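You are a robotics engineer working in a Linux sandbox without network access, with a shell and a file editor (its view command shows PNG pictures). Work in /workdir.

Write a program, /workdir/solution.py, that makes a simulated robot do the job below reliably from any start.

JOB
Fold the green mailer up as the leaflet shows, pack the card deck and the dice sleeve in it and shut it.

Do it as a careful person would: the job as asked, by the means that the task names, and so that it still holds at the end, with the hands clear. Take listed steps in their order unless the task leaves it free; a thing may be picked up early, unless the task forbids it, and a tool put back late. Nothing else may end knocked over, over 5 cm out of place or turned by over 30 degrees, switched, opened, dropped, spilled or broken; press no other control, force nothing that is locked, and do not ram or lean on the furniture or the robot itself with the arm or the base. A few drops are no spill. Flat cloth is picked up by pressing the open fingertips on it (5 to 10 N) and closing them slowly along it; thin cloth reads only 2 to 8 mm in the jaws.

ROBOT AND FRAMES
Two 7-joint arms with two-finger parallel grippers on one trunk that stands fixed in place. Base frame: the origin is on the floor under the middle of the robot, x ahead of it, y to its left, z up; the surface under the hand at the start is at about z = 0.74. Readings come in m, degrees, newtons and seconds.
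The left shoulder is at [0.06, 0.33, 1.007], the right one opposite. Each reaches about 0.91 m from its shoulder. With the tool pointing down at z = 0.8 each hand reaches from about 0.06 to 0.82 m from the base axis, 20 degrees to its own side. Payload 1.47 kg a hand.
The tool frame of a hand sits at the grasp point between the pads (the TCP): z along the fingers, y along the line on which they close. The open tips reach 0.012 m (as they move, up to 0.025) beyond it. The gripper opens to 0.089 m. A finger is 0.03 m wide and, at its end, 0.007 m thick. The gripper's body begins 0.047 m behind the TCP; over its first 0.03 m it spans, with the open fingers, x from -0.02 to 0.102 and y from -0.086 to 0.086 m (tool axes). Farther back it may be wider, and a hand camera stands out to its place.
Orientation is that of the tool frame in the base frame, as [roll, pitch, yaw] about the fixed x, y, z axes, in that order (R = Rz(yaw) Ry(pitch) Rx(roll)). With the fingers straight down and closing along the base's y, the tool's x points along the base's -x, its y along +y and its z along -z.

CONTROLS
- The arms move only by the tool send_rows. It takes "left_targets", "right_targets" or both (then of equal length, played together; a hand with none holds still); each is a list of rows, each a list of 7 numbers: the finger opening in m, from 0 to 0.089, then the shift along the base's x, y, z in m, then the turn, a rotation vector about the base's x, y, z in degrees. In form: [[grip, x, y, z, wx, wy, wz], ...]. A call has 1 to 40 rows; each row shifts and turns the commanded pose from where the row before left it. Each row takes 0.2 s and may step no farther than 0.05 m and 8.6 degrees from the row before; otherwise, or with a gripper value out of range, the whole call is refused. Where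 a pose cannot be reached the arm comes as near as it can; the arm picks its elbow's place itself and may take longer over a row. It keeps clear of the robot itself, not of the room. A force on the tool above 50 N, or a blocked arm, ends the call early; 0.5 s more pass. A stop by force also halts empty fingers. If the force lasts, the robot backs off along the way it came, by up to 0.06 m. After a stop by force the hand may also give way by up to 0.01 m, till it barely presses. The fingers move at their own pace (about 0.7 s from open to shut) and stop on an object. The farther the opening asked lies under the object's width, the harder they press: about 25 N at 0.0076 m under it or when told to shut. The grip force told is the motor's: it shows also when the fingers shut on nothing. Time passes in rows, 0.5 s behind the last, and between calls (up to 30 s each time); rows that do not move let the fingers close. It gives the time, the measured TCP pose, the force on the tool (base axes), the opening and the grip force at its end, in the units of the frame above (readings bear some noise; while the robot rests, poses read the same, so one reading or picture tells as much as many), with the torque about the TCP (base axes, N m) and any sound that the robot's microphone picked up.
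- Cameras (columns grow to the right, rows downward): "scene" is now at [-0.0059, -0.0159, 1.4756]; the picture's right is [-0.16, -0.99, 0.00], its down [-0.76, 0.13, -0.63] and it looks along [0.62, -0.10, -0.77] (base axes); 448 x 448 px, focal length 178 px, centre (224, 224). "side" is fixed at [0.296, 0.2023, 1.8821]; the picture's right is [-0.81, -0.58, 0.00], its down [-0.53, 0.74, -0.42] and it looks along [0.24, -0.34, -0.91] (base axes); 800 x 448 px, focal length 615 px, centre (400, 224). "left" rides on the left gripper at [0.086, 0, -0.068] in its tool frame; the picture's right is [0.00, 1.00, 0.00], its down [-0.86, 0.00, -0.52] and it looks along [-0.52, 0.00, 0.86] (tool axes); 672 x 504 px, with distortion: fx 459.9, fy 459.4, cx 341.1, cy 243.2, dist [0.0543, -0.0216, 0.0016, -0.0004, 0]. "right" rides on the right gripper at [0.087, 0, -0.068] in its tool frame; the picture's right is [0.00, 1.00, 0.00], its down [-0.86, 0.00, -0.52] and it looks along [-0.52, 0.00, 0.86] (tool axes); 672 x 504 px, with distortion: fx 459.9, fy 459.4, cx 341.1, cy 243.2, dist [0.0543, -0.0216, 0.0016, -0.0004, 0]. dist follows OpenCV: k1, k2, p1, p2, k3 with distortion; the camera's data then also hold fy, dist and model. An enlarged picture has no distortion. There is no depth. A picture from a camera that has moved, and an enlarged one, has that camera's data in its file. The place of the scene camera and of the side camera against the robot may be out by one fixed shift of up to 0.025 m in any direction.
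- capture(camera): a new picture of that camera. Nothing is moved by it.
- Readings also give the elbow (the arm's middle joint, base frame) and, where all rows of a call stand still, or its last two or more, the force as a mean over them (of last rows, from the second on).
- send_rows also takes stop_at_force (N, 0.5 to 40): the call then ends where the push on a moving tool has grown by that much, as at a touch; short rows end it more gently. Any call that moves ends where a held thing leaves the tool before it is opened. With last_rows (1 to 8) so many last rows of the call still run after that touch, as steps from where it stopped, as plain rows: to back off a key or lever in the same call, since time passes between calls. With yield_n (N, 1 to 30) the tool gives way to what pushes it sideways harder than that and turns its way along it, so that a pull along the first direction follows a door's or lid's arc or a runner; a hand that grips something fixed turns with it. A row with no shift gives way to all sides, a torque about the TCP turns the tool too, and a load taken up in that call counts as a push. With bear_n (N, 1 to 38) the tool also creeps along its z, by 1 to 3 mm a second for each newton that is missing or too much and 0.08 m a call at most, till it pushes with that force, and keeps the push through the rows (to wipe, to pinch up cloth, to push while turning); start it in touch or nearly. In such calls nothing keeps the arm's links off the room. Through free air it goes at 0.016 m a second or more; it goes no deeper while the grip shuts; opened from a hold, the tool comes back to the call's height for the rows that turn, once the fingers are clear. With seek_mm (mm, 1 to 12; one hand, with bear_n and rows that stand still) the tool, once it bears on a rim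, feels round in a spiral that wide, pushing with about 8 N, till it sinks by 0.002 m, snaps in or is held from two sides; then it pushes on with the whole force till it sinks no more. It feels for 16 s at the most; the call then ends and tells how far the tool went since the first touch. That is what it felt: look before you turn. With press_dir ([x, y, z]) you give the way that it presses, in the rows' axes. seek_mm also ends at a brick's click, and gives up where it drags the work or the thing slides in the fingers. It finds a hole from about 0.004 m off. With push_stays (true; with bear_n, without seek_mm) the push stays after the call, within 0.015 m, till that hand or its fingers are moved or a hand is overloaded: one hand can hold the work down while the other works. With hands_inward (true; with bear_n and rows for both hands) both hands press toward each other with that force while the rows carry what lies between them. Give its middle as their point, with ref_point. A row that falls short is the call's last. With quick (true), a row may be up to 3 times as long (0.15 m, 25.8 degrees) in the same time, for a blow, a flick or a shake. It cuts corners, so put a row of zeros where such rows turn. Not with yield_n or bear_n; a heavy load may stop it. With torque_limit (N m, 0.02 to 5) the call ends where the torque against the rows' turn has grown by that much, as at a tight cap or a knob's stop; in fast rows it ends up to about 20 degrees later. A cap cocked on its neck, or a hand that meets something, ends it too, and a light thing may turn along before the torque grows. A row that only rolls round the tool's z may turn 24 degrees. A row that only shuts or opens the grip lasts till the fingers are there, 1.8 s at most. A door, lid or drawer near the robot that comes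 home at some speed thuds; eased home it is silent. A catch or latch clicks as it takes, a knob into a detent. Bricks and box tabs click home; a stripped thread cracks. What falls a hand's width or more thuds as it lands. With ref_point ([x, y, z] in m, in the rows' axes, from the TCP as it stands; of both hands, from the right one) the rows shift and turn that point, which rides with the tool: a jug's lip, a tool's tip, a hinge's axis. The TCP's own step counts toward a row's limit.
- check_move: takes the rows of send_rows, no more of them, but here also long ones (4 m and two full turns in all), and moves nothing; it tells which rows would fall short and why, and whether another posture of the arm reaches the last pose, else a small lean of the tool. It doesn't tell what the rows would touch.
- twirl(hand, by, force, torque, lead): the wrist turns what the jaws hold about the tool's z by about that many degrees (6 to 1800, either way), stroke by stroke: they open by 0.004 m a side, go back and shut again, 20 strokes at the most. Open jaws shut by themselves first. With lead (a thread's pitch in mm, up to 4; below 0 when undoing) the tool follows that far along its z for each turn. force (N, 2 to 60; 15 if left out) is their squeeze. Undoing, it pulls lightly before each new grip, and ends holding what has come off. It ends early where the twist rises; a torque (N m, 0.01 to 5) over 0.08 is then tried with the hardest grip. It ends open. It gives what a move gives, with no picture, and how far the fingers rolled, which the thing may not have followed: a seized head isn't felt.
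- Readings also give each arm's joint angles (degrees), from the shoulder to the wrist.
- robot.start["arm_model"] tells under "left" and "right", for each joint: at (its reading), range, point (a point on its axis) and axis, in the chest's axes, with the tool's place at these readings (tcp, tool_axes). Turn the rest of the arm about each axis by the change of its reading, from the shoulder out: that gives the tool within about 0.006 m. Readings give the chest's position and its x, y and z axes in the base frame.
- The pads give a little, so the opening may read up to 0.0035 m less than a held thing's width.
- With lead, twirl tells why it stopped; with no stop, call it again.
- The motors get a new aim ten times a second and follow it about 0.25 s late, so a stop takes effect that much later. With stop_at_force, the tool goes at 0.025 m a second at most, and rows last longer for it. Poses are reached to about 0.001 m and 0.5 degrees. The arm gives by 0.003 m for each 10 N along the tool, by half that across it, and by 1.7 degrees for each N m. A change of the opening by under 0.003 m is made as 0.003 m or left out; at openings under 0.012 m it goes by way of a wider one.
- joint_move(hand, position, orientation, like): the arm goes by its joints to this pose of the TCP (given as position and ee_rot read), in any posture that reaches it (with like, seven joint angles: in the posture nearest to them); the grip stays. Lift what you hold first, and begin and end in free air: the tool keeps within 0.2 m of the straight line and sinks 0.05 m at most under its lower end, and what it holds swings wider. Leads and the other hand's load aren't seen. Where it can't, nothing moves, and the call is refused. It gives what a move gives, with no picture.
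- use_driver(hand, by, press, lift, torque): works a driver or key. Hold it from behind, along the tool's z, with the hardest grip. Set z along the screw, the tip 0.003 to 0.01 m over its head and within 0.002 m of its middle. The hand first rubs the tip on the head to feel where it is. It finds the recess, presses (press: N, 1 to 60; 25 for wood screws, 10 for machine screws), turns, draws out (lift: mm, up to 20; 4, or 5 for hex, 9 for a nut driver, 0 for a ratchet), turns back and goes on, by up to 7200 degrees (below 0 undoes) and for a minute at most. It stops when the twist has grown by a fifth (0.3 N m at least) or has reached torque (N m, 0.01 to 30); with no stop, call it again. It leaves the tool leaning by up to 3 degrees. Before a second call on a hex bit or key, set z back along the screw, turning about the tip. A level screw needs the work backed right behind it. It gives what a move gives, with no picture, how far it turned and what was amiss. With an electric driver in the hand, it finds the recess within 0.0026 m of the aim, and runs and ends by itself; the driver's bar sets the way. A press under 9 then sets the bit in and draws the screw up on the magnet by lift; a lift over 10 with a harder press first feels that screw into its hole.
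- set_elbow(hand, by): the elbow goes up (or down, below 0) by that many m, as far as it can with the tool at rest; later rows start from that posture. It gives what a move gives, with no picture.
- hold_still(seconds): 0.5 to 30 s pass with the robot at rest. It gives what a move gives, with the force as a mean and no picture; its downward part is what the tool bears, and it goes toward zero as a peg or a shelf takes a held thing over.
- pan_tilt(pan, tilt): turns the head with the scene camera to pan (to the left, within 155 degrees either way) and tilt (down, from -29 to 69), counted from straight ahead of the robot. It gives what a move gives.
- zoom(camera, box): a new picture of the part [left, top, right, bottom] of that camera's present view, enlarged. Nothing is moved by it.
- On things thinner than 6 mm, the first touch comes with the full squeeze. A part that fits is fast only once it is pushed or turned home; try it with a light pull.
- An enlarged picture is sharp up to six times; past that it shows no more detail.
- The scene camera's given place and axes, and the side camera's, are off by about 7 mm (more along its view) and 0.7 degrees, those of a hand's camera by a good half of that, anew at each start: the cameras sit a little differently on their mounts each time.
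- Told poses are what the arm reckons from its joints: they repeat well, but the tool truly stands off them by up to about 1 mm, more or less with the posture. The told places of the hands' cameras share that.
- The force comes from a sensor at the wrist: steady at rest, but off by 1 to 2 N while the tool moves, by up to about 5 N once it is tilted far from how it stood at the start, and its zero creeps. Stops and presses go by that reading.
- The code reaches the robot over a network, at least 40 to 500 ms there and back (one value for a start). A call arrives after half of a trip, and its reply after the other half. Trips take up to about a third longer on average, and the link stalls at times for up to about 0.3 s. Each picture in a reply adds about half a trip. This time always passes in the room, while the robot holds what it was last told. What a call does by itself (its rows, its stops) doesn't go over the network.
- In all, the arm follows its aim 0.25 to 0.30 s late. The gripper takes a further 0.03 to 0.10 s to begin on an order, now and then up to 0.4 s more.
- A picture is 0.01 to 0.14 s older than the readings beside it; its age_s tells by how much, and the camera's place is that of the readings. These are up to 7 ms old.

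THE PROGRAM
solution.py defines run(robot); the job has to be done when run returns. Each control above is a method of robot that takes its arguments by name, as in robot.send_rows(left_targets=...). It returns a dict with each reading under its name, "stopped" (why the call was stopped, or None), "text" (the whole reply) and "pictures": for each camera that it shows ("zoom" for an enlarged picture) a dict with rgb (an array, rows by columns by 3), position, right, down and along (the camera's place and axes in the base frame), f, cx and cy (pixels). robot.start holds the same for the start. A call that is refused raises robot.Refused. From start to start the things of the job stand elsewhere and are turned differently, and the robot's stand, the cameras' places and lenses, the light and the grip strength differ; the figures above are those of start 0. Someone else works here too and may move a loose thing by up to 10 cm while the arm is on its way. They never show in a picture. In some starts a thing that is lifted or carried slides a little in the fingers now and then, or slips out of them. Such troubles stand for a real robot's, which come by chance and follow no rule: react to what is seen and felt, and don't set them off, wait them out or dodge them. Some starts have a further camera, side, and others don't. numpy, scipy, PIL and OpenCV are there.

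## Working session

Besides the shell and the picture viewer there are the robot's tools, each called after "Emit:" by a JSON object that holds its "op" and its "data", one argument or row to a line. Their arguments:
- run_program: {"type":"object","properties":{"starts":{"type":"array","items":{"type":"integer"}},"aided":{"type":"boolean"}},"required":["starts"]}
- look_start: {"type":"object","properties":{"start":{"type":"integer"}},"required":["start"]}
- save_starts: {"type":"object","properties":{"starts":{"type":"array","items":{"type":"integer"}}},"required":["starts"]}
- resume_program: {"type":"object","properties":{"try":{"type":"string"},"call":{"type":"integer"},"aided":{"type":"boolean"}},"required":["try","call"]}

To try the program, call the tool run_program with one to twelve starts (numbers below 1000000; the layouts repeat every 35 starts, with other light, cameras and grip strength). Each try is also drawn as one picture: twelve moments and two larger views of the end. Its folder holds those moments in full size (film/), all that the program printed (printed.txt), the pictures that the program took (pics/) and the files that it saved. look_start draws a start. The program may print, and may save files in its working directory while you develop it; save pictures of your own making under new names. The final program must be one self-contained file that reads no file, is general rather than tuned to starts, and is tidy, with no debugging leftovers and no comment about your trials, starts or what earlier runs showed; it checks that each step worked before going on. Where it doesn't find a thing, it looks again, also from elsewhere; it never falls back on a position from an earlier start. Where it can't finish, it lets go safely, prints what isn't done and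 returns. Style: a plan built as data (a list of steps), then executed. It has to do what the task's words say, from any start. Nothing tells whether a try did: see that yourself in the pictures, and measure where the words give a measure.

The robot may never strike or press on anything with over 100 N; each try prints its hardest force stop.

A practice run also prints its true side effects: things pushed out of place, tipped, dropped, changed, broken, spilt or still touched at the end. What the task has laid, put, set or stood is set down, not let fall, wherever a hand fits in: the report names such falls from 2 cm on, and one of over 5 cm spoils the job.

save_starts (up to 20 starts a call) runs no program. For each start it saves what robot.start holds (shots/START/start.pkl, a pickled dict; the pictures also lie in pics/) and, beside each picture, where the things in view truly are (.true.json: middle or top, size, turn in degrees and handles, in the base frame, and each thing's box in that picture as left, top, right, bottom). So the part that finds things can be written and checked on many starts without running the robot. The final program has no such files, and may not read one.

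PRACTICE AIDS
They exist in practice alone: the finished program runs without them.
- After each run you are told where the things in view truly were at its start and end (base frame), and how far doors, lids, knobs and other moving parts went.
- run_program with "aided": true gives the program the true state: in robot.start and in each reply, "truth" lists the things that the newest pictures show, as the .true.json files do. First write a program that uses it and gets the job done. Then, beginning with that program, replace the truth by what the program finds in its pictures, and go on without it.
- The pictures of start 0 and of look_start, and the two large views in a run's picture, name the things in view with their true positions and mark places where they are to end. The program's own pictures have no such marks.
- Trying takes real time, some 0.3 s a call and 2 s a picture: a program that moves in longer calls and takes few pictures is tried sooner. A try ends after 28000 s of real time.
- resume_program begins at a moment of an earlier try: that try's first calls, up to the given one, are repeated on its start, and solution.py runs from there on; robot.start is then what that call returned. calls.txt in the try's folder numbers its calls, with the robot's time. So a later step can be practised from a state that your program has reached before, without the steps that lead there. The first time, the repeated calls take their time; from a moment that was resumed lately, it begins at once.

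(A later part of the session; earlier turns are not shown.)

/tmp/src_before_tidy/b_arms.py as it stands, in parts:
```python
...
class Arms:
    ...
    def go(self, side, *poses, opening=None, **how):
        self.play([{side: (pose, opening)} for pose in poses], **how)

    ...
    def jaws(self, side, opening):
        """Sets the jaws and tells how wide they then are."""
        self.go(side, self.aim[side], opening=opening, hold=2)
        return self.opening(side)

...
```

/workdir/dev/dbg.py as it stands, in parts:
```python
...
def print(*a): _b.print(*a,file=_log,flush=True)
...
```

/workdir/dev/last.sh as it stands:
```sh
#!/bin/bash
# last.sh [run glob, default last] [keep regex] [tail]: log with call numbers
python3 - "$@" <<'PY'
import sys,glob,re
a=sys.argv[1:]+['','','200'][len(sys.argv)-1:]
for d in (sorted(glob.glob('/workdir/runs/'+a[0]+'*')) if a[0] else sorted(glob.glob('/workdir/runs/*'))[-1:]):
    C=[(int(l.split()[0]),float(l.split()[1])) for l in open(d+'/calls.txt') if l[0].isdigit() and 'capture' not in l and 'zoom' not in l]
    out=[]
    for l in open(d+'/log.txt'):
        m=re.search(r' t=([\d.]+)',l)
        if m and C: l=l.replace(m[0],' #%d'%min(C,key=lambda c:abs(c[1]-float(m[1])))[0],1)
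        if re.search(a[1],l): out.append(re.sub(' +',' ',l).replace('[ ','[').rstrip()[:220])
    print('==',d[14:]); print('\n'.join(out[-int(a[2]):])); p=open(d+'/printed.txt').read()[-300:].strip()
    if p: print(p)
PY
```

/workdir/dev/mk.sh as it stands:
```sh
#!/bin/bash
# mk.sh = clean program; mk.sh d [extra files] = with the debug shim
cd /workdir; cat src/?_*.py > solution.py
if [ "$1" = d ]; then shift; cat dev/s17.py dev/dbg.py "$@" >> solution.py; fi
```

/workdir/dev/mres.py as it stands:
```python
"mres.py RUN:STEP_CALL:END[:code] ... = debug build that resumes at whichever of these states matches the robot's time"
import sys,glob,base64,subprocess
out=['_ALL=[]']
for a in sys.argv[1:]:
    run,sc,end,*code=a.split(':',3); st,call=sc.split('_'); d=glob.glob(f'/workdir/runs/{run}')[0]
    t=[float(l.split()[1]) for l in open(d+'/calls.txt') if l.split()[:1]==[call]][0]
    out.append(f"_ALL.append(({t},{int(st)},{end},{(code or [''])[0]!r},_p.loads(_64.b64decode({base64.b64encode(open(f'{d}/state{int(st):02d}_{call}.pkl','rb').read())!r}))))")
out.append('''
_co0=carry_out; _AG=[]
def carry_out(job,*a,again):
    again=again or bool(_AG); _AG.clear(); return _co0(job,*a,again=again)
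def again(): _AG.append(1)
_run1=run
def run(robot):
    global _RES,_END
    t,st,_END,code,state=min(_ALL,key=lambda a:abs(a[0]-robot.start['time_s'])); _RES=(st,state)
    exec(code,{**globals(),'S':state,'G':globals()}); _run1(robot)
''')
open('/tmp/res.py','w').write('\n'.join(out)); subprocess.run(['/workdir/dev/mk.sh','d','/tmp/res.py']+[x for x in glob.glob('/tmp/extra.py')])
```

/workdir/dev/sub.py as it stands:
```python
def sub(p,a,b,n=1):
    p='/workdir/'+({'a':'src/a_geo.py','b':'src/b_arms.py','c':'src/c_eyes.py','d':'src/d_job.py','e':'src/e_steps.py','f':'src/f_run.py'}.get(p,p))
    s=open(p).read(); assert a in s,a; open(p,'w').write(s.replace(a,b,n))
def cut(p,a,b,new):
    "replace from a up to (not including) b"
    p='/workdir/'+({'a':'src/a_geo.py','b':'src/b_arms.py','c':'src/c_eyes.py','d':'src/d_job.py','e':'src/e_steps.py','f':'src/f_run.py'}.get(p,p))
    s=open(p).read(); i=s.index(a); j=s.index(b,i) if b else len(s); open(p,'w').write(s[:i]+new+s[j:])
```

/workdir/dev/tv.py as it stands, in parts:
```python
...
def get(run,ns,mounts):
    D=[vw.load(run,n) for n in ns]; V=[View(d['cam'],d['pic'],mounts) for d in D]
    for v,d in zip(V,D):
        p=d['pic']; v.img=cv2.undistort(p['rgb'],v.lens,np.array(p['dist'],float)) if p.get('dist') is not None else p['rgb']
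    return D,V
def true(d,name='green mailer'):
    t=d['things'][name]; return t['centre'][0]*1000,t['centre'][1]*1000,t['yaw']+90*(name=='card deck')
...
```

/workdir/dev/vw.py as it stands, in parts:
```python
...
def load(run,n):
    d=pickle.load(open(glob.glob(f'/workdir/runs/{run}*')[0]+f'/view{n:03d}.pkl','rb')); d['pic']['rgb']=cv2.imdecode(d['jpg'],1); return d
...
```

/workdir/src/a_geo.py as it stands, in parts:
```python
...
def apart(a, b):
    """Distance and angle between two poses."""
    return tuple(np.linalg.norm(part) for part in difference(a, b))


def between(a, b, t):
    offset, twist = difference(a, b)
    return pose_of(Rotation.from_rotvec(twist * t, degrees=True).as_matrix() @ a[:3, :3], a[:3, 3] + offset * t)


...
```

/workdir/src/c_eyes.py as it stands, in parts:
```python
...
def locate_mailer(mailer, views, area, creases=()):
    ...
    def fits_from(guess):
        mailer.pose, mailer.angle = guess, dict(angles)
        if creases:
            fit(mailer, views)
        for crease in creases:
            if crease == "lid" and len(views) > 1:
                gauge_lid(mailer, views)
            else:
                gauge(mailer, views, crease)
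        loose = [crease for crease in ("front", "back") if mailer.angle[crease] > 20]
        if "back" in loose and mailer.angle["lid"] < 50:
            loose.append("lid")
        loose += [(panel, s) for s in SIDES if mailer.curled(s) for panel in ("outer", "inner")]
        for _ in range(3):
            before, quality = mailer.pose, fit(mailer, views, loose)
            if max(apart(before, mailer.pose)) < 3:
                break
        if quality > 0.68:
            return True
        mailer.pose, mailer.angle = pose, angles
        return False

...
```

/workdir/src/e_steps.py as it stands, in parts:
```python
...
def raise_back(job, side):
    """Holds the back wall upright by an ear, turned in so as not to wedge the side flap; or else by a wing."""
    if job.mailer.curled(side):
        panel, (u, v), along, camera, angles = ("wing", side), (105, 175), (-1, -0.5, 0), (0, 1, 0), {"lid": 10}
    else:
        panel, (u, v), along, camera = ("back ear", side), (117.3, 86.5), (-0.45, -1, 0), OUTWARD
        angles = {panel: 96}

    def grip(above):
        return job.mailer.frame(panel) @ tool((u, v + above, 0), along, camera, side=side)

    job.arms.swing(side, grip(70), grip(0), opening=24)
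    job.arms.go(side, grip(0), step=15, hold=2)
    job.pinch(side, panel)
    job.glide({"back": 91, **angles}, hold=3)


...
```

Emit:
{"op": "resume_program", "data": {
  "try": "056_start44",
  "call": 320,
  "aided": true
}}

```text
start 44: the program ran to its end; ended at 1047 s after 206 calls; force stops 0; side effects: none; picture: runs/057_start44/film.png
truly, at the start (base frame, m): green mailer middle [0.491, -0.104, 0.741], turned -6.0 degrees; card deck middle [0.463, 0.361, 0.749], turned 125.0 degrees; green mailer inside top [0.492, -0.1, 0.742], turned -6.0 degrees; dice sleeve middle [0.448, -0.285, 0.751], turned -37.0 degrees; green mailer left lid wing middle [0.403, 0.074, 0.741], turned to 0.0 degrees (shut 90.0, open 0.0); green mailer tuck flap middle [0.516, 0.142, 0.741], turned to -0.0 degrees (shut 90.0, open 0.0); green mailer lid middle [0.508, 0.063, 0.741], turned to -0.0 degrees (shut 90.0, open 0.0); green mailer left front ear middle [0.372, -0.176, 0.741], turned to -0.0 degrees (shut 90.0, open 0.0); green mailer front wall middle [0.483, -0.188, 0.741], turned to 0.0 degrees (shut 90.0, open 0.0); green mailer left back ear middle [0.388, -0.011, 0.741], turned to 0.0 degrees (shut 90.0, open 0.0); green mailer back wall middle [0.5, -0.02, 0.741], turned to -0.0 degrees (shut 90.0, open 0.0); green mailer left outer wall middle [0.37, -0.092, 0.741], turned to -0.0 degrees (shut 90.0, open 0.0); green mailer left wall top middle [0.337, -0.089, 0.741], turned to -0.0 degrees (shut 90.0, open 0.0); green mailer right lid wing middle [0.613, 0.053, 0.741], turned to 0.0 degrees (shut 90.0, open 0.0); green mailer left inner wall middle [0.304, -0.086, 0.741], turned to -0.0 degrees (shut 90.0, open 0.0); green mailer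 right front ear middle [0.594, -0.198, 0.741], turned to -0.0 degrees (shut 90.0, open 0.0)
truly, at the end (base frame, m): green mailer middle [0.492, -0.102, 0.741], turned -66.0 degrees; card deck middle [0.471, 0.409, 0.749], turned 125.0 degrees; green mailer inside top [0.496, -0.1, 0.742], turned -66.0 degrees; dice sleeve middle [0.46, -0.403, 0.751], turned -36.0 degrees; green mailer left lid wing middle [0.511, 0.023, 0.851], turned to 0.8 degrees (shut 90.0, open 0.0); green mailer right lid wing middle [0.599, -0.17, 0.851], turned to -0.4 degrees (shut 90.0, open 0.0); green mailer right wall top middle [0.547, -0.223, 0.788], turned to 70.0 degrees (shut 90.0, open 0.0); green mailer right inner wall middle [0.536, -0.197, 0.804], turned to 37.1 degrees (shut 90.0, open 0.0); green mailer tuck flap middle [0.543, -0.079, 0.929], turned to 0.8 degrees (shut 90.0, open 0.0); green mailer right front ear middle [0.5, -0.196, 0.772], turned to 88.8 degrees (shut 90.0, open 0.0); green mailer right outer wall middle [0.539, -0.204, 0.763], turned to 45.8 degrees (shut 90.0, open 0.0); green mailer left back ear middle [0.494, 0.001, 0.777], turned to 79.3 degrees (shut 90.0, open 0.0); green mailer left inner wall middle [0.415, 0.069, 0.742], turned to 0.4 degrees (shut 90.0, open 0.0); green mailer lid middle [0.556, -0.073, 0.85], turned to 32.7 degrees (shut 90.0, open 0.0); green mailer right back ear middle [0.569, -0.165, 0.777], turned to 88.2 degrees (shut 90.0, open 0.0); green mailer left wall top middle [0.428, 0.039, 0.742], turned to 0.3 degrees (shut 90.0, open 0.0)
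truly, parts that move: green mailer left lid wing turns from 90 (shut) to 0 (open) degrees: 0 at the start, 0 to 0.9 on the way, 0.8 at the end; green mailer tuck flap turns from 90 (shut) to 0 (open) degrees: -0 at the start, -0 to 4.2 on the way, 0.8 at the end; green mailer lid turns from 90 (shut) to 0 (open) degrees: -0 at the start, -0.6 to 63.3 on the way, 32.7 at the end; green mailer left front ear turns from 90 (shut) to 0 (open) degrees: -0 at the start, -9.8 to 165.9 on the way, 90.1 at the end; green mailer front wall turns from 90 (shut) to 0 (open) degrees: 0 at the start, 0 to 145.7 on the way, 85.5 at the end; green mailer left back ear turns from 90 (shut) to 0 (open) degrees: 0 at the start, -1.2 to 154.3 on the way, 79.3 at the end; green mailer back wall turns from 90 (shut) to 0 (open) degrees: -0 at the start, -0.7 to 145.3 on the way, 66.7 at the end; green mailer left outer wall turns from 90 (shut) to 0 (open) degrees: -0 at the start, -0.2 to 8.9 on the way, 0.5 at the end
```

Emit:
{"op": "resume_program", "data": {
  "try": "056_start42",
  "call": 437,
  "aided": true
}}

```text
start 42: the program ran to its end; ended at 1020 s after 123 calls; force stops 0; side effects: none; picture: runs/058_start42/film.png
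truly, at the start (base frame, m): green mailer middle [0.58, 0.007, 0.741], turned -33.0 degrees; card deck middle [0.424, 0.299, 0.749], turned -15.0 degrees; green mailer inside top [0.583, 0.01, 0.742], turned -33.0 degrees; dice sleeve middle [0.576, -0.261, 0.751], turned -136.0 degrees; green mailer front wall middle [0.535, -0.064, 0.741], turned to 0.0 degrees (shut 90.0, open 0.0); green mailer right front ear middle [0.629, -0.124, 0.741], turned to -0.0 degrees (shut 90.0, open 0.0); green mailer left front ear middle [0.441, -0.002, 0.741], turned to -0.0 degrees (shut 90.0, open 0.0); green mailer right outer wall middle [0.683, -0.06, 0.741], turned to -0.0 degrees (shut 90.0, open 0.0); green mailer left inner wall middle [0.423, 0.109, 0.741], turned to 0.0 degrees (shut 90.0, open 0.0); green mailer left outer wall middle [0.478, 0.073, 0.741], turned to -0.0 degrees (shut 90.0, open 0.0); green mailer right wall top middle [0.711, -0.078, 0.741], turned to 0.0 degrees (shut 90.0, open 0.0); green mailer left wall top middle [0.45, 0.091, 0.741], turned to 0.0 degrees (shut 90.0, open 0.0); green mailer left back ear middle [0.532, 0.137, 0.741], turned to 0.0 degrees (shut 90.0, open 0.0); green mailer right inner wall middle [0.738, -0.096, 0.741], turned to 0.0 degrees (shut 90.0, open 0.0); green mailer left lid wing middle [0.584, 0.206, 0.741], turned to 0.0 degrees (shut 90.0, open 0.0); green mailer back wall middle [0.626, 0.078, 0.741], turned to -0.0 degrees (shut 90.0, open 0.0)
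truly, at the end (base frame, m): green mailer middle [0.511, 0.001, 0.741], turned -90.0 degrees; card deck middle [0.51, 0.0, 0.751], turned 90.0 degrees; green mailer inside top [0.515, 0.001, 0.742], turned -90.0 degrees; dice sleeve middle [0.496, 0.0, 0.772], turned -90.0 degrees; green mailer right lid wing middle [0.565, -0.105, 0.856], turned to 0.0 degrees (shut 90.0, open 0.0); green mailer left lid wing middle [0.565, 0.106, 0.856], turned to 1.0 degrees (shut 90.0, open 0.0); green mailer left wall top middle [0.511, 0.089, 0.803], turned to 88.0 degrees (shut 90.0, open 0.0); green mailer right wall top middle [0.51, -0.088, 0.803], turned to 88.3 degrees (shut 90.0, open 0.0); green mailer tuck flap middle [0.566, 0.0, 0.936], turned to -0.0 degrees (shut 90.0, open 0.0); green mailer left outer wall middle [0.511, 0.092, 0.772], turned to 89.6 degrees (shut 90.0, open 0.0); green mailer right outer wall middle [0.51, -0.09, 0.772], turned to 89.6 degrees (shut 90.0, open 0.0); green mailer left inner wall middle [0.511, 0.087, 0.773], turned to 92.3 degrees (shut 90.0, open 0.0); green mailer right inner wall middle [0.51, -0.086, 0.773], turned to 92.0 degrees (shut 90.0, open 0.0); green mailer left front ear middle [0.481, 0.089, 0.77], turned to 89.5 degrees (shut 90.0, open 0.0); green mailer left back ear middle [0.541, 0.089, 0.77], turned to 89.5 degrees (shut 90.0, open 0.0); green mailer right back ear middle [0.54, -0.088, 0.77], turned to 89.5 degrees (shut 90.0, open 0.0)
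truly, parts that move: green mailer front wall turns from 90 (shut) to 0 (open) degrees: 0 at the start, 0 to 145.8 on the way, 90.8 at the end; green mailer right front ear turns from 90 (shut) to 0 (open) degrees: -0 at the start, -9.9 to 167.7 on the way, 89.5 at the end; green mailer left front ear turns from 90 (shut) to 0 (open) degrees: -0 at the start, -9.9 to 167 on the way, 89.5 at the end; green mailer right outer wall turns from 90 (shut) to 0 (open) degrees: -0 at the start, -0 to 90.4 on the way, 89.6 at the end; green mailer left inner wall turns from 90 (shut) to 0 (open) degrees: 0 at the start, 0 to 104.2 on the way, 92.3 at the end; green mailer left outer wall turns from 90 (shut) to 0 (open) degrees: -0 at the start, -0 to 90.4 on the way, 89.6 at the end; green mailer right wall top turns from 90 (shut) to 0 (open) degrees: 0 at the start, 0 to 103.5 on the way, 88.3 at the end; green mailer left wall top turns from 90 (shut) to 0 (open) degrees: 0 at the start, 0 to 103.8 on the way, 88 at the end
```

```bash
cd /workdir; dev/last.sh 057 '' 2000 | cut -c1-160 | grep -v 'pinch:665' | head -48; dev/last.sh 057 'Could|look|STEP' 30 | tail -12;  dev/last.sh 058 'Could|look|STEP|item|!!' 40 | cut -c1-130
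```

```text
== 057_start44
 look v2 q=0.87 err=-0.1,0.3,0.1 fr=87/87 ba=76/76 oR=26/22
STEP 9 roll_side call=326
swing:401<hold_side<roll_side:1071 #329 |l e=0,-1,0 F=0,0,1 g=32.5 dbox=0,-0,0,-0 beL=84 fr=87 ba=76 feR=93
 agree confirm:747<hold_side<roll_side:1071 v3 0.79
 !! margin 4 [-32, 38, 45, 77, 34, 99, -94] swing:394<raise_back<hold_side<roll_side:1071
swing:401<raise_back<hold_side<roll_side:1071 #333 |r e=0,-1,1 F=0,0,0 g=24.0 dbox=0,-0,0,-0 beL=84 fr=87 ba=76 iR=13
raise_back:850<hold_side<roll_side:1071 #334 |r e=0,-1,0 F=1,0,0 g=23.6 dbox=0,-0,0,-0 iR=13 beL=84 rR=82 oR=22 feR=93
pinch:666<raise_back<hold_side<roll_side:1071 #337 |r e=0,0,0 F=1,0,0 g=2.0 dbox=0,-0,0,-0 iR=13 beL=84 rR=82 oR=22
glide:689<raise_back<hold_side<roll_side:1071 #338 |r e=0,0,0 F=1,0,3 g=2.0 dbox=2,1,1,-0 iR=13 li=9 rR=82 oR=22 beL=84
hold_side<roll_side:1071 #339 |l e=-1,2,-1 F=-3,5,3 g=32.0 dbox=4,-1,0,-1 iR=13 beL=84 li=9 rR=82 oR=22
hold_side<roll_side:1071 #340 |l e=7,-4,26 F=-10,12,40 g=32.0 dbox=4,-3,0,-1 beL=84 iR=13 li=14 fr=87 rR=82
pinch:666<hold_side<roll_side:1071 #343 |l e=8,-4,26 F=-8,12,39 g=2.4 dbox=4,-3,0,-1 beL=95 feL=95 iR=13 li=14 fr=87 rR=82
let_go:673<hold_side<roll_side:1071 #344 |r e=2,-4,-1 F=1,0,0 g=28.1 dbox=4,-4,0,-1 beL=95 feL=95 iR=13 li=14 fr=87 rR=82
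let_go:675<hold_side<roll_side:1071 #345 |r e=0,-1,0 F=1,0,0 g=28.1 dbox=5,-4,0,-1 beL=95 feL=95 li=14 fr=87 iR=13 rR=82
 look roll_side:1072 v4 q=0.77 err=0.1,0.1,0.9 fr=177/87 ba=89/89 li=15/14
swing<roll_side:1080 #352 |r e=0,0,0 F=1,0,0 g=0.0 dbox=1,-0,0,-1 beL=93 feL=94 li=14 fr=87 iR=13
gather_flap<roll_side:1085 #353 |r e=0,0,0 F=0,0,0 g=43.5 dbox=1,-1,0,0 rR=82 beL=93 feL=94 iR=13 oR=22 li=14
gather_flap<roll_side:1085 #354 |r e=1,-1,0 F=0,0,0 g=43.5 dbox=1,-1,0,0 iR=16 oR=78 beL=93 feL=93 feR=93 li=14
gather_flap<roll_side:1085 #355 |r e=3,-7,0 F=4,-8,-2 g=43.5 dbox=1,-1,0,0 rR=87 iR=19 oR=82 beL=93 feL=93 li=15
gather_flap<roll_side:1085 #356 |r e=5,-9,4 F=4,-11,4 g=43.5 dbox=1,-1,0,0 rR=85 iR=22 oR=82 beL=93 feL=93 li=15
gather_flap<roll_side:1085 #357 |r e=7,-10,11 F=4,-13,14 g=41.1 dbox=1,-1,0,0 rR=66 iR=53 oR=83 beL=93 feL=93 li=15
Could not roll in the right side wall: the side flap is in the fingers' way
relieve<stand_clear:758 #358 |r e=1,-3,1 F=2,-3,0 g=41.1 dbox=2,-1,0,0 rR=65 iR=54 oR=83 beL=93 feL=93 li=15
stand_clear:761 #359 |r e=0,-1,0 F=0,0,0 g=40.8 dbox=2,-1,0,0 beL=93 feL=93 iR=28 li=15 rR=78 fr=87
relieve<stand_clear:758 #360 |l e=2,-1,3 F=0,3,7 g=2.4 dbox=2,-8,4,1 beL=85 feL=86 iR=28 li=17 rR=78
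stand_clear:760 #361 |l e=3,-2,4 F=0,0,0 g=21.9 dbox=2,-9,0,1 beL=84 feL=87 iR=27 rR=78 ba=77 fr=87
stand_clear:761 #362 |l e=1,0,0 F=0,0,0 g=21.9 dbox=2,-9,0,1 iR=27 rR=78 feL=87 beL=84 li=4 oR=45
 look v9 q=0.71 err=-0.2,0.1,0.4 fr=155/87 ba=76/77 li=5/4 oR=63/45
STEP 9 roll_side call=379
swing:401<hold_side<roll_side:1071 #382 |l e=0,0,0 F=0,0,1 g=32.0 dbox=0,-0,0,-0 li=4 beL=84 feL=87 fr=87 ba=77 iR=27
 agree confirm:747<hold_side<roll_side:1071 v10 0.80
swing:401<raise_back<hold_side<roll_side:1071 #386 |r e=1,0,0 F=0,0,0 g=24.0 dbox=0,-0,0,-0 li=4 beL=84 feL=87 fr=87 ba=77 iR=27
raise_back:850<hold_side<roll_side:1071 #387 |r e=0,1,0 F=0,-1,0 g=24.0 dbox=0,-0,0,-0 iR=27 rR=78 li=4 beL=84 feL=87 oR=45
pinch:666<raise_back<hold_side<roll_side:1071 #390 |r e=0,1,0 F=0,-1,0 g=2.0 dbox=0,1,0,-0 iR=27 rR=78 li=5 beL=84 feL=87 oR=45
glide:689<raise_back<hold_side<roll_side:1071 #391 |r e=0,1,0 F=0,0,1 g=2.0 dbox=0,-0,0,-0 iR=27 rR=78 li=10 oR=45 feL=87 beL=84
hold_side<roll_side:1071 #392 |l e=2,0,7 F=-4,4,10 g=32.0 dbox=2,-1,0,-0 iR=27 feL=87 rR=78 beL=84 li=10 oR=45 tu=3
hold_side<roll_side:1071 #393 |l e=8,-3,26 F=-7,12,39 g=32.0 dbox=1,-5,0,1 beL=84 feL=87 iR=27 rR=78 li=16 ba=87 fr=87
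pinch:666<hold_side<roll_side:1071 #396 |l e=8,-3,27 F=-8,13,41 g=2.4 dbox=1,-5,0,1 beL=94 feL=87 iR=27 rR=78 li=17 ba=87 fr=87
let_go:673<hold_side<roll_side:1071 #397 |r e=2,-3,-1 F=0,0,0 g=28.1 dbox=1,-6,0,1 beL=93 feL=87 iR=27 rR=78 li=17 fr=87
let_go:675<hold_side<roll_side:1071 #398 |r e=-1,0,0 F=0,0,0 g=28.1 dbox=2,-6,0,1 beL=93 feL=87 li=17 fr=87 iR=27 rR=78
 look roll_side:1072 v11 q=0.90 err=-0.3,-0.3,0.2 fr=82/87 ba=87/87 li=18/17
swing<roll_side:1080 #405 |r e=0,0,-1 F=0,0,0 g=0.0 dbox=0,-1,0,-0 feL=87 li=17 ba=87 fr=87 rR=78
gather_flap<roll_side:1085 #406 |r e=0,0,0 F=1,0,0 g=43.5 dbox=0,-1,0,-0 feL=87 rR=78 iR=27 oR=45 li=17 ba=87
gather_flap<roll_side:1085 #407 |r e=0,-1,0 F=0,-1,0 g=43.5 dbox=1,-2,0,-0 rR=81 iR=26 oR=79 feL=87 li=17
gather_flap<roll_side:1085 #408 |r e=2,-7,0 F=4,-9,-1 g=43.5 dbox=0,-2,0,-0 rR=82 iR=26 oR=81 feL=87 li=17
gather_flap<roll_side:1085 #409 |r e=4,-9,4 F=5,-11,4 g=43.5 dbox=0,-2,0,-0 rR=79 iR=30 oR=81 feL=87 li=17
gather_flap<roll_side:1085 #410 |r e=7,-10,10 F=4,-14,14 g=40.8 dbox=1,-2,0,-0 rR=59 iR=62 oR=83 feL=87 li=17
 look v9 q=0.71 err=-0.2,0.1,0.4 fr=155/87 ba=76/77 li=5/4 oR=63/45
STEP 9 roll_side call=379
 look roll_side:1072 v11 q=0.90 err=-0.3,-0.3,0.2 fr=82/87 ba=87/87 li=18/17
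Could not roll in the right side wall: the side flap is in the fingers' way
 look v13 q=0.69 err=-0.3,1.3,0.4 fr=88/87 ba=77/78 li=27/8 oR=47/46
STEP 9 roll_side call=425
 look roll_side:1070 v19 q=0.82 err=-0.2,0.1,0.5 fr=88/88 ba=76/76 li=8/8
 look roll_side:1072 v21 q=0.76 err=0.8,-0.5,1.1 fr=85/86 ba=83/84 li=23/22
Could not roll in the right side wall: the side flap is in the fingers' way
 look v23 q=0.83 err=0.2,0.5,0.3 fr=87/86 ba=78/78 li=12/11 oR=48/47
STEP 9 roll_side call=499
Could not roll in the right side wall: the left hand shut to 7.7 mm and missed its hold
== 058_start42
STEP 11 pack call=437
 look pack:1286 v2 q=0.95 err=-0.7,-1.0,0.5 fr=90/90 ba=91/90
 item card in_tray v2 False s=0.97 q=0.04
carry:860<put_at<retrieve<pack:1288 #451 |r e=0,0,18 F=1,0,1 g=2.0 dbox=-1,1,-6,0 !! stopped in row 6 (right hand): the force on t
 look pack:1288 v5 q=0.91 err=0.3,-0.2,0.2 fr=91/91 ba=91/90
 item card find:1121 v6 True s=2.74 q=0.00 err=15.0,-5.0,3.0
 item card hover:1111 v7 True s=2.90 q=0.99 err=-2.3,1.1,-0.0
 item card hover:1111 v8 True s=2.86 q=0.79 err=-2.2,1.1,0.1
set_down:1178<clear_away<retrieve<pack:1288 #479 |l e=0,1,2 F=0,-1,2 g=58.8 dbox=-0,0,0,-0 held=-10,0,17 tilt=0 !! stopped in row 
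 look pack:1289 v10 q=0.94 err=-0.1,-0.3,0.2 fr=91/91 ba=91/90
carry:860<put_at<pack:1289 #499 |l e=1,-1,18 F=0,0,0 g=2.0 dbox=0,0,-6,0 !! stopped in row 6 (left hand): the force on the tool ch
 look pack:1289 v13 q=0.94 err=-0.4,0.5,0.1 fr=91/91 ba=91/90
 item card hover:1111 v14 True s=2.99 q=1.00 err=-2.1,1.0,0.4
set_down:1178<fetch<pack:1291 #524 |l e=-1,-1,2 F=0,-1,0 g=58.8 dbox=1,-0,0,-0 held=-11,0,17 tilt=0 !! stopped in row 17 (left han
 look pack:1292 v17 q=0.96 err=-1.0,-0.2,0.1 fr=91/91 ba=91/90
 item card in_tray:1202 v17 True s=3.17 q=0.97 err=-1.3,-0.3,0.5
STEP 12 pack call=533
 item dice in_tray v17 False s=0.69 q=0.14
 item dice hover:1111 v18 True s=3.06 q=1.00 err=-0.2,-0.4,0.1
set_down:1178<fetch<pack:1291 #549 |r e=0,0,3 F=1,1,1 g=25.6 dbox=1,1,0,-0 held=0,0,20 tilt=6 !! stopped in row 13 (right hand): t
 look pack:1292 v21 q=0.93 err=-1.0,-0.6,0.1 fr=91/91 ba=91/90
 item dice in_tray:1202 v21 True s=2.75 q=1.00 err=-0.1,-0.5,0.3
```

```bash
cd /workdir; cat > /tmp/ed.py <<'E'
from sub import *
sub('e','{"lid": 10}','{"lid": 0}')
sub('c','''        loose = [crease for crease in ("front", "back") if mailer.angle[crease] > 20]
''','''        walls = ("front", "back") if len(views) > 1 else ("back",)
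        loose = [crease for crease in walls if mailer.angle[crease] > 20]
''')
E
dev/py /tmp/ed.py;python3 dev/mres.py '056_start44:9_239:10' '056_start44:9_320:10:again()'; cat dev/replay.py | head -30
```

```text
"smoke test of the vision on recorded views"
from tv import *
E_=lambda s:[("front ear",s),("back ear",s)]
for ns,cr in (([2,3],[]),([33],['front']),([34,35],['back']),([37,38],E_(1)),([40],E_(-1)),([45,46],[('outer',1)]),([60,61],['tuck',('wing',1),('wing',-1)]),([63,64],['lid']),([65,66],['lid'])):
    D,V=get('042_start3',ns,{}); V[0].mounts.update(D[0]['mounts']); m=Mailer(D[0]['pose'],D[0]['angle']); m.locked={s for s in SIDES if m.angle['ridge',s]}; t0=time.time()
    for k in range(2): r=locate_mailer(m,V,around(m.pose,130,10),cr)
    m.pose=shift(60,-70,0)@m.pose@turn((0,0,1),20); r2=locate_mailer(m,V,around(m.pose,130,10),cr)
    print(ns,r,r2,err(m,true(D[0])),[(round(m.angle[c]),D[-1]['known'][c]) for c in cr],round(time.time()-t0))
```

Emit:
{"op": "resume_program", "data": {
  "try": "056_start44",
  "call": 320,
  "aided": true
}}

```text
start 44: the program ran to its end; ended at 735 s after 63 calls; force stops 0; side effects: none; picture: runs/059_start44/film.png
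truly, at the start (base frame, m): green mailer middle [0.491, -0.104, 0.741], turned -6.0 degrees; card deck middle [0.463, 0.361, 0.749], turned 125.0 degrees; green mailer inside top [0.492, -0.1, 0.742], turned -6.0 degrees; dice sleeve middle [0.448, -0.285, 0.751], turned -37.0 degrees; green mailer left lid wing middle [0.403, 0.074, 0.741], turned to 0.0 degrees (shut 90.0, open 0.0); green mailer tuck flap middle [0.516, 0.142, 0.741], turned to -0.0 degrees (shut 90.0, open 0.0); green mailer lid middle [0.508, 0.063, 0.741], turned to -0.0 degrees (shut 90.0, open 0.0); green mailer left front ear middle [0.372, -0.176, 0.741], turned to -0.0 degrees (shut 90.0, open 0.0); green mailer front wall middle [0.483, -0.188, 0.741], turned to 0.0 degrees (shut 90.0, open 0.0); green mailer left back ear middle [0.388, -0.011, 0.741], turned to 0.0 degrees (shut 90.0, open 0.0); green mailer back wall middle [0.5, -0.02, 0.741], turned to -0.0 degrees (shut 90.0, open 0.0); green mailer left outer wall middle [0.37, -0.092, 0.741], turned to -0.0 degrees (shut 90.0, open 0.0); green mailer left wall top middle [0.337, -0.089, 0.741], turned to -0.0 degrees (shut 90.0, open 0.0); green mailer right lid wing middle [0.613, 0.053, 0.741], turned to 0.0 degrees (shut 90.0, open 0.0); green mailer left inner wall middle [0.304, -0.086, 0.741], turned to -0.0 degrees (shut 90.0, open 0.0); green mailer right front ear middle [0.594, -0.198, 0.741], turned to -0.0 degrees (shut 90.0, open 0.0)
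truly, at the end (base frame, m): green mailer middle [0.515, -0.069, 0.741], turned -67.0 degrees; card deck middle [0.471, 0.409, 0.749], turned 125.0 degrees; green mailer inside top [0.519, -0.067, 0.742], turned -67.0 degrees; dice sleeve middle [0.46, -0.403, 0.751], turned -36.0 degrees; green mailer left lid wing middle [0.525, 0.051, 0.856], turned to 0.9 degrees (shut 90.0, open 0.0); green mailer tuck flap middle [0.568, -0.046, 0.936], turned to 0.0 degrees (shut 90.0, open 0.0); green mailer right lid wing middle [0.609, -0.143, 0.856], turned to -0.6 degrees (shut 90.0, open 0.0); green mailer right wall top middle [0.55, -0.15, 0.803], turned to 90.4 degrees (shut 90.0, open 0.0); green mailer left inner wall middle [0.441, 0.104, 0.743], turned to 1.1 degrees (shut 90.0, open 0.0); green mailer lid middle [0.567, -0.046, 0.855], turned to 1.1 degrees (shut 90.0, open 0.0); green mailer left back ear middle [0.508, 0.027, 0.771], turned to 84.2 degrees (shut 90.0, open 0.0); green mailer right front ear middle [0.521, -0.162, 0.772], turned to 89.5 degrees (shut 90.0, open 0.0); green mailer left wall top middle [0.454, 0.074, 0.741], turned to 1.1 degrees (shut 90.0, open 0.0); green mailer right outer wall middle [0.551, -0.152, 0.772], turned to 89.6 degrees (shut 90.0, open 0.0); green mailer right inner wall middle [0.549, -0.148, 0.773], turned to 90.0 degrees (shut 90.0, open 0.0); green mailer left outer wall middle [0.467, 0.044, 0.741], turned to 0.3 degrees (shut 90.0, open 0.0)
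truly, parts that move: green mailer left lid wing turns from 90 (shut) to 0 (open) degrees: 0 at the start, 0 to 0.9 on the way, 0.9 at the end; green mailer tuck flap turns from 90 (shut) to 0 (open) degrees: -0 at the start, -0 to -0 on the way, 0 at the end; green mailer lid turns from 90 (shut) to 0 (open) degrees: -0 at the start, -0.4 to 2.7 on the way, 1.1 at the end; green mailer left front ear turns from 90 (shut) to 0 (open) degrees: -0 at the start, -0 to 90.5 on the way, 89.9 at the end; green mailer front wall turns from 90 (shut) to 0 (open) degrees: 0 at the start, 0 to 87.1 on the way, 87 at the end; green mailer left back ear turns from 90 (shut) to 0 (open) degrees: 0 at the start, 0 to 90.5 on the way, 84.2 at the end; green mailer back wall turns from 90 (shut) to 0 (open) degrees: -0 at the start, -0 to 88.1 on the way, 88 at the end; green mailer left outer wall turns from 90 (shut) to 0 (open) degrees: -0 at the start, -0 to 0.7 on the way, 0.3 at the end
```

```bash
cd /workdir; dev/last.sh 059 '' 2000 | cut -c1-160 | grep -v 'pinch:665' | head -48
```

```text
== 059_start44
 look v2 q=0.87 err=0.3,0.4,0.1 fr=88/87 ba=76/76 oR=26/22
STEP 9 roll_side call=326
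swing:401<hold_side<roll_side:1072 #329 |l e=1,0,0 F=0,0,0 g=32.5 dbox=-0,-0,0,-0 beL=84 fr=87 ba=76 feR=93
 agree confirm:748<hold_side<roll_side:1072 v3 0.80
 !! margin 4 [-40, 44, 60, 78, 25, 95, -89] swing:394<raise_back<hold_side<roll_side:1072
swing:401<raise_back<hold_side<roll_side:1072 #333 |r e=-1,0,0 F=1,0,1 g=24.0 dbox=-0,-0,0,-0 beL=84 fr=87 ba=76 iR=13
raise_back:851<hold_side<roll_side:1072 #334 |r e=0,0,0 F=0,0,0 g=23.6 dbox=-0,-0,0,-0 iR=13 beL=84 rR=82 oR=22 feR=93
pinch:666<raise_back<hold_side<roll_side:1072 #335 |r e=0,0,0 F=0,0,0 g=16.0 dbox=-0,-0,0,-0 iR=13 beL=84 rR=82 oR=22 feR=93
pinch:666<raise_back<hold_side<roll_side:1072 #336 |r e=0,0,0 F=0,0,0 g=7.7 dbox=-0,-0,0,-0 iR=13 beL=84 rR=82 oR=22 feR=93
pinch:667<raise_back<hold_side<roll_side:1072 #337 |r e=0,0,0 F=0,0,0 g=2.0 dbox=-0,-0,0,-0 iR=13 beL=84 rR=82 oR=22
glide:690<raise_back<hold_side<roll_side:1072 #338 |r e=0,0,0 F=0,-1,2 g=2.0 dbox=-2,-0,1,-1 iR=13 rR=82 beL=84 oR=22
hold_side<roll_side:1072 #339 |l e=1,0,0 F=0,0,0 g=32.0 dbox=-2,-0,0,-1 beL=84 iR=13 li=3 rR=82
hold_side<roll_side:1072 #340 |l e=0,0,0 F=0,0,0 g=32.0 dbox=-2,-0,1,-0 beL=84 iR=13 fr=87 rR=82
pinch:666<hold_side<roll_side:1072 #341 |l e=0,0,0 F=0,0,0 g=16.3 dbox=-2,-0,1,-0 beL=84 iR=13 fr=87 rR=82
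pinch:666<hold_side<roll_side:1072 #342 |l e=0,0,0 F=0,0,0 g=8.3 dbox=-2,-0,1,-0 beL=87 iR=13 fr=87 rR=82
pinch:667<hold_side<roll_side:1072 #343 |l e=0,0,0 F=0,0,0 g=2.0 dbox=-2,-0,0,-0 iR=13 fr=87 rR=82
let_go:674<hold_side<roll_side:1072 #344 |r e=0,0,-1 F=0,0,0 g=28.1 dbox=-1,-1,1,-0 iR=13 fr=87 rR=82
let_go:676<hold_side<roll_side:1072 #345 |r e=0,0,-1 F=0,0,0 g=28.1 dbox=-1,-1,1,-0 fr=87 iR=13 rR=82
 look roll_side:1073 v4 q=0.81 err=0.2,0.8,0.7 fr=90/87 ba=88/88
swing<roll_side:1081 #352 |r e=0,0,1 F=1,0,0 g=0.0 dbox=-0,-1,1,-1 fr=87 iR=13 rR=82
gather_flap<roll_side:1086 #353 |r e=1,0,1 F=0,0,0 g=43.5 dbox=-0,-1,1,-1 rR=82 iR=13 oR=22 fr=87
gather_flap<roll_side:1086 #354 |r e=0,-1,1 F=0,-1,0 g=43.5 dbox=-0,-1,1,-1 iR=16 oR=78 feR=94
gather_flap<roll_side:1086 #355 |r e=0,0,0 F=1,0,0 g=43.5 dbox=-0,0,1,-1 iR=15 oR=86
gather_flap<roll_side:1086 #356 |r e=0,0,0 F=0,-1,0 g=43.5 dbox=-0,0,1,-1 rR=93 iR=15 fr=87
gather_flap<roll_side:1086 #357 |r e=0,0,0 F=0,0,0 g=39.9 dbox=-0,0,1,-1 rR=102 iR=21 fr=87
gather_flap<roll_side:1086 #358 |r e=0,0,1 F=1,0,1 g=30.4 dbox=-0,0,0,-1 rR=104 iR=38 fr=87
gather_flap<roll_side:1086 #359 |r e=0,0,1 F=1,0,2 g=20.7 dbox=-0,0,0,-1 rR=104 iR=55 fr=87
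seat_tabs<roll_side:1087 #360 |r e=0,0,-1 F=2,0,-2 g=12.1 dbox=-0,-2,5,-1 rR=81 fr=87
seat_tabs<roll_side:1087 #361 |r e=0,-1,-1 F=2,-1,-5 g=6.8 dbox=1,-1,6,-1 rR=75 iR=106
pinch:667<seat_tabs<roll_side:1087 #362 |r e=0,-1,-1 F=2,-1,-5 g=6.8 dbox=1,-1,6,-1 rR=75 iR=106
seat_tabs<roll_side:1087 #363 |r e=0,0,5 F=-2,-1,11 g=6.5 dbox=-0,0,0,-1 rR=76 iR=104
seat_tabs<roll_side:1087 #364 |r e=1,0,10 F=-6,-2,21 g=6.5 dbox=-0,0,1,0 rR=77 iR=103
seat_tabs<roll_side:1087 #365 |r e=2,0,14 F=-8,-3,28 g=6.5 dbox=1,0,1,0 rR=80 iR=100 fr=87
seat_tabs<roll_side:1087 #366 |r e=2,0,17 F=-13,-4,35 g=6.5 dbox=1,0,1,0 fr=87 !! heard: click, click
relieve:376<seat_tabs<roll_side:1087 #367 |r e=-1,0,0 F=0,0,1 g=6.5 dbox=1,0,1,0 fr=87
seat_tabs<roll_side:1087 #368 |r e=-1,0,0 F=1,0,0 g=20.4 dbox=-0,-1,1,-1
seat_tabs<roll_side:1087 #369 |r e=0,0,0 F=0,0,0 g=20.4 dbox=-0,-1,1,-1
seat_tabs<roll_side:1087 #370 |r e=-1,0,0 F=0,0,0 g=20.4 dbox=-0,0,1,-1 fr=87
seat_tabs<roll_side:1087 #371 |r e=0,1,0 F=0,0,0 g=20.4 dbox=-0,-1,1,-1 fr=87
let_go:674 #372 |l e=0,0,0 F=0,0,0 g=28.1 dbox=-0,-1,0,-1 beL=84 fr=87
let_go:676 #373 |l e=0,0,0 F=0,0,0 g=28.1 dbox=-0,-1,0,-1 beL=84 fr=87
 look v6 q=0.87 err=0.9,0.9,0.8 fr=87/87 ba=88/88 oR=90/90
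The mailer is folded, packed and shut.
```

```bash
cd /workdir
python3 - <<'E' > dev/x_drop.py
import json,glob
cases={1:('card',55),2:('card',85),3:('card',100),5:('dice',40),6:('dice',75),7:('dice',105),8:('dice',150),9:('card',20)}
K=[]
for n in range(20):
    for f in glob.glob(f'/workdir/shots/{n}/pics/*scene.true.json'):
        d=json.load(open(f)); d=d if isinstance(d,list) else d.get('things') or d.get('truth')
        t=[t for t in d if t['name']=='green mailer'][0]; K.append((t['centre'][:2],t['yaw'],cases.get(n)))
print('_K=',K)
print('''
_DROP=[]; _survey0=survey
def survey(job):
    t=[t for t in job.arms.robot.start['truth'] if t['name']=='green mailer'][0]
    c=min(_K,key=lambda k:np.hypot(*np.subtract(k[0],t['centre'][:2]))*1000+abs(k[1]-t['yaw']))[2]
    if c and not _DROP: _DROP.append(c)
    _survey0(job)
_bring0=bring
def bring(job,side,item,*way):
    if _DROP and _DROP[0][0]==item.name[:4] and len(way)==2 and job.mailer.locked and apart(way[-1],job.mailer.pose)[1]>0 and np.hypot(*(way[-1]-job.mailer.pose)[:2,3])<60:
        u=_DROP.pop()[1]; a=job.arms; g=a.grip[side]; print('DROP',item.name,u)
        a.go(side,between(a.aim[side],way[0],1-u/270)); a.jaws(side,item.width+5); a.jaws(side,g)
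    _bring0(job,side,item,*way)
''')
E
head -c 400 dev/x_drop.py; dev/mk.sh; dev/py dev/replay.py 2>&1 | cut -c1-80 | head -4; dev/mk.sh d; python3 dev/dry.py 330 500,0,-90 520,300,20 520,-300,20; dev/mk.sh d dev/x_drop.py; python3 -c "import pickle;print(pickle.load(open('shots/1/start.pkl','rb')).keys())" | cut -c1-100
```

```text
_K= [([0.528, -0.086], -117.0, None), ([0.491, -0.029], -106.0, ('card', 55)), ([0.598, -0.132], -119.0, ('card', 85)), ([0.569, 0.037], -44.0, ('card', 100)), ([0.574, 0.037], -148.0, None), ([0.576, -0.162], -14.0, ('dice', 40)), ([0.5, 0.128], -104.0, ('dice', 75)), ([0.58, 0.007], -33.0, ('dice', 105)), ([0.5, -0.068], -154.0, ('dice', 150)), ([0.491, -0.104], -6.0, ('card', 20)), ([0.562, -0.[2, 3] True True [-1.17 -0.69  0.37] [] 7
[33] True True [-0.37  1.76 -0.03] [(80, 79.6)] 2
[34, 35] True True [ 0.45  0.45 -0.11] [(77, 75.8)] 5
[37, 38] True True [0.61 0.81 0.22] [(94, 91.3), (84, 83.8)] 4
dict_keys(['stopped', 'text', 'time_s', 'left_position', 'left_ee_rot', 'left_force', 'left_wrist_to
```

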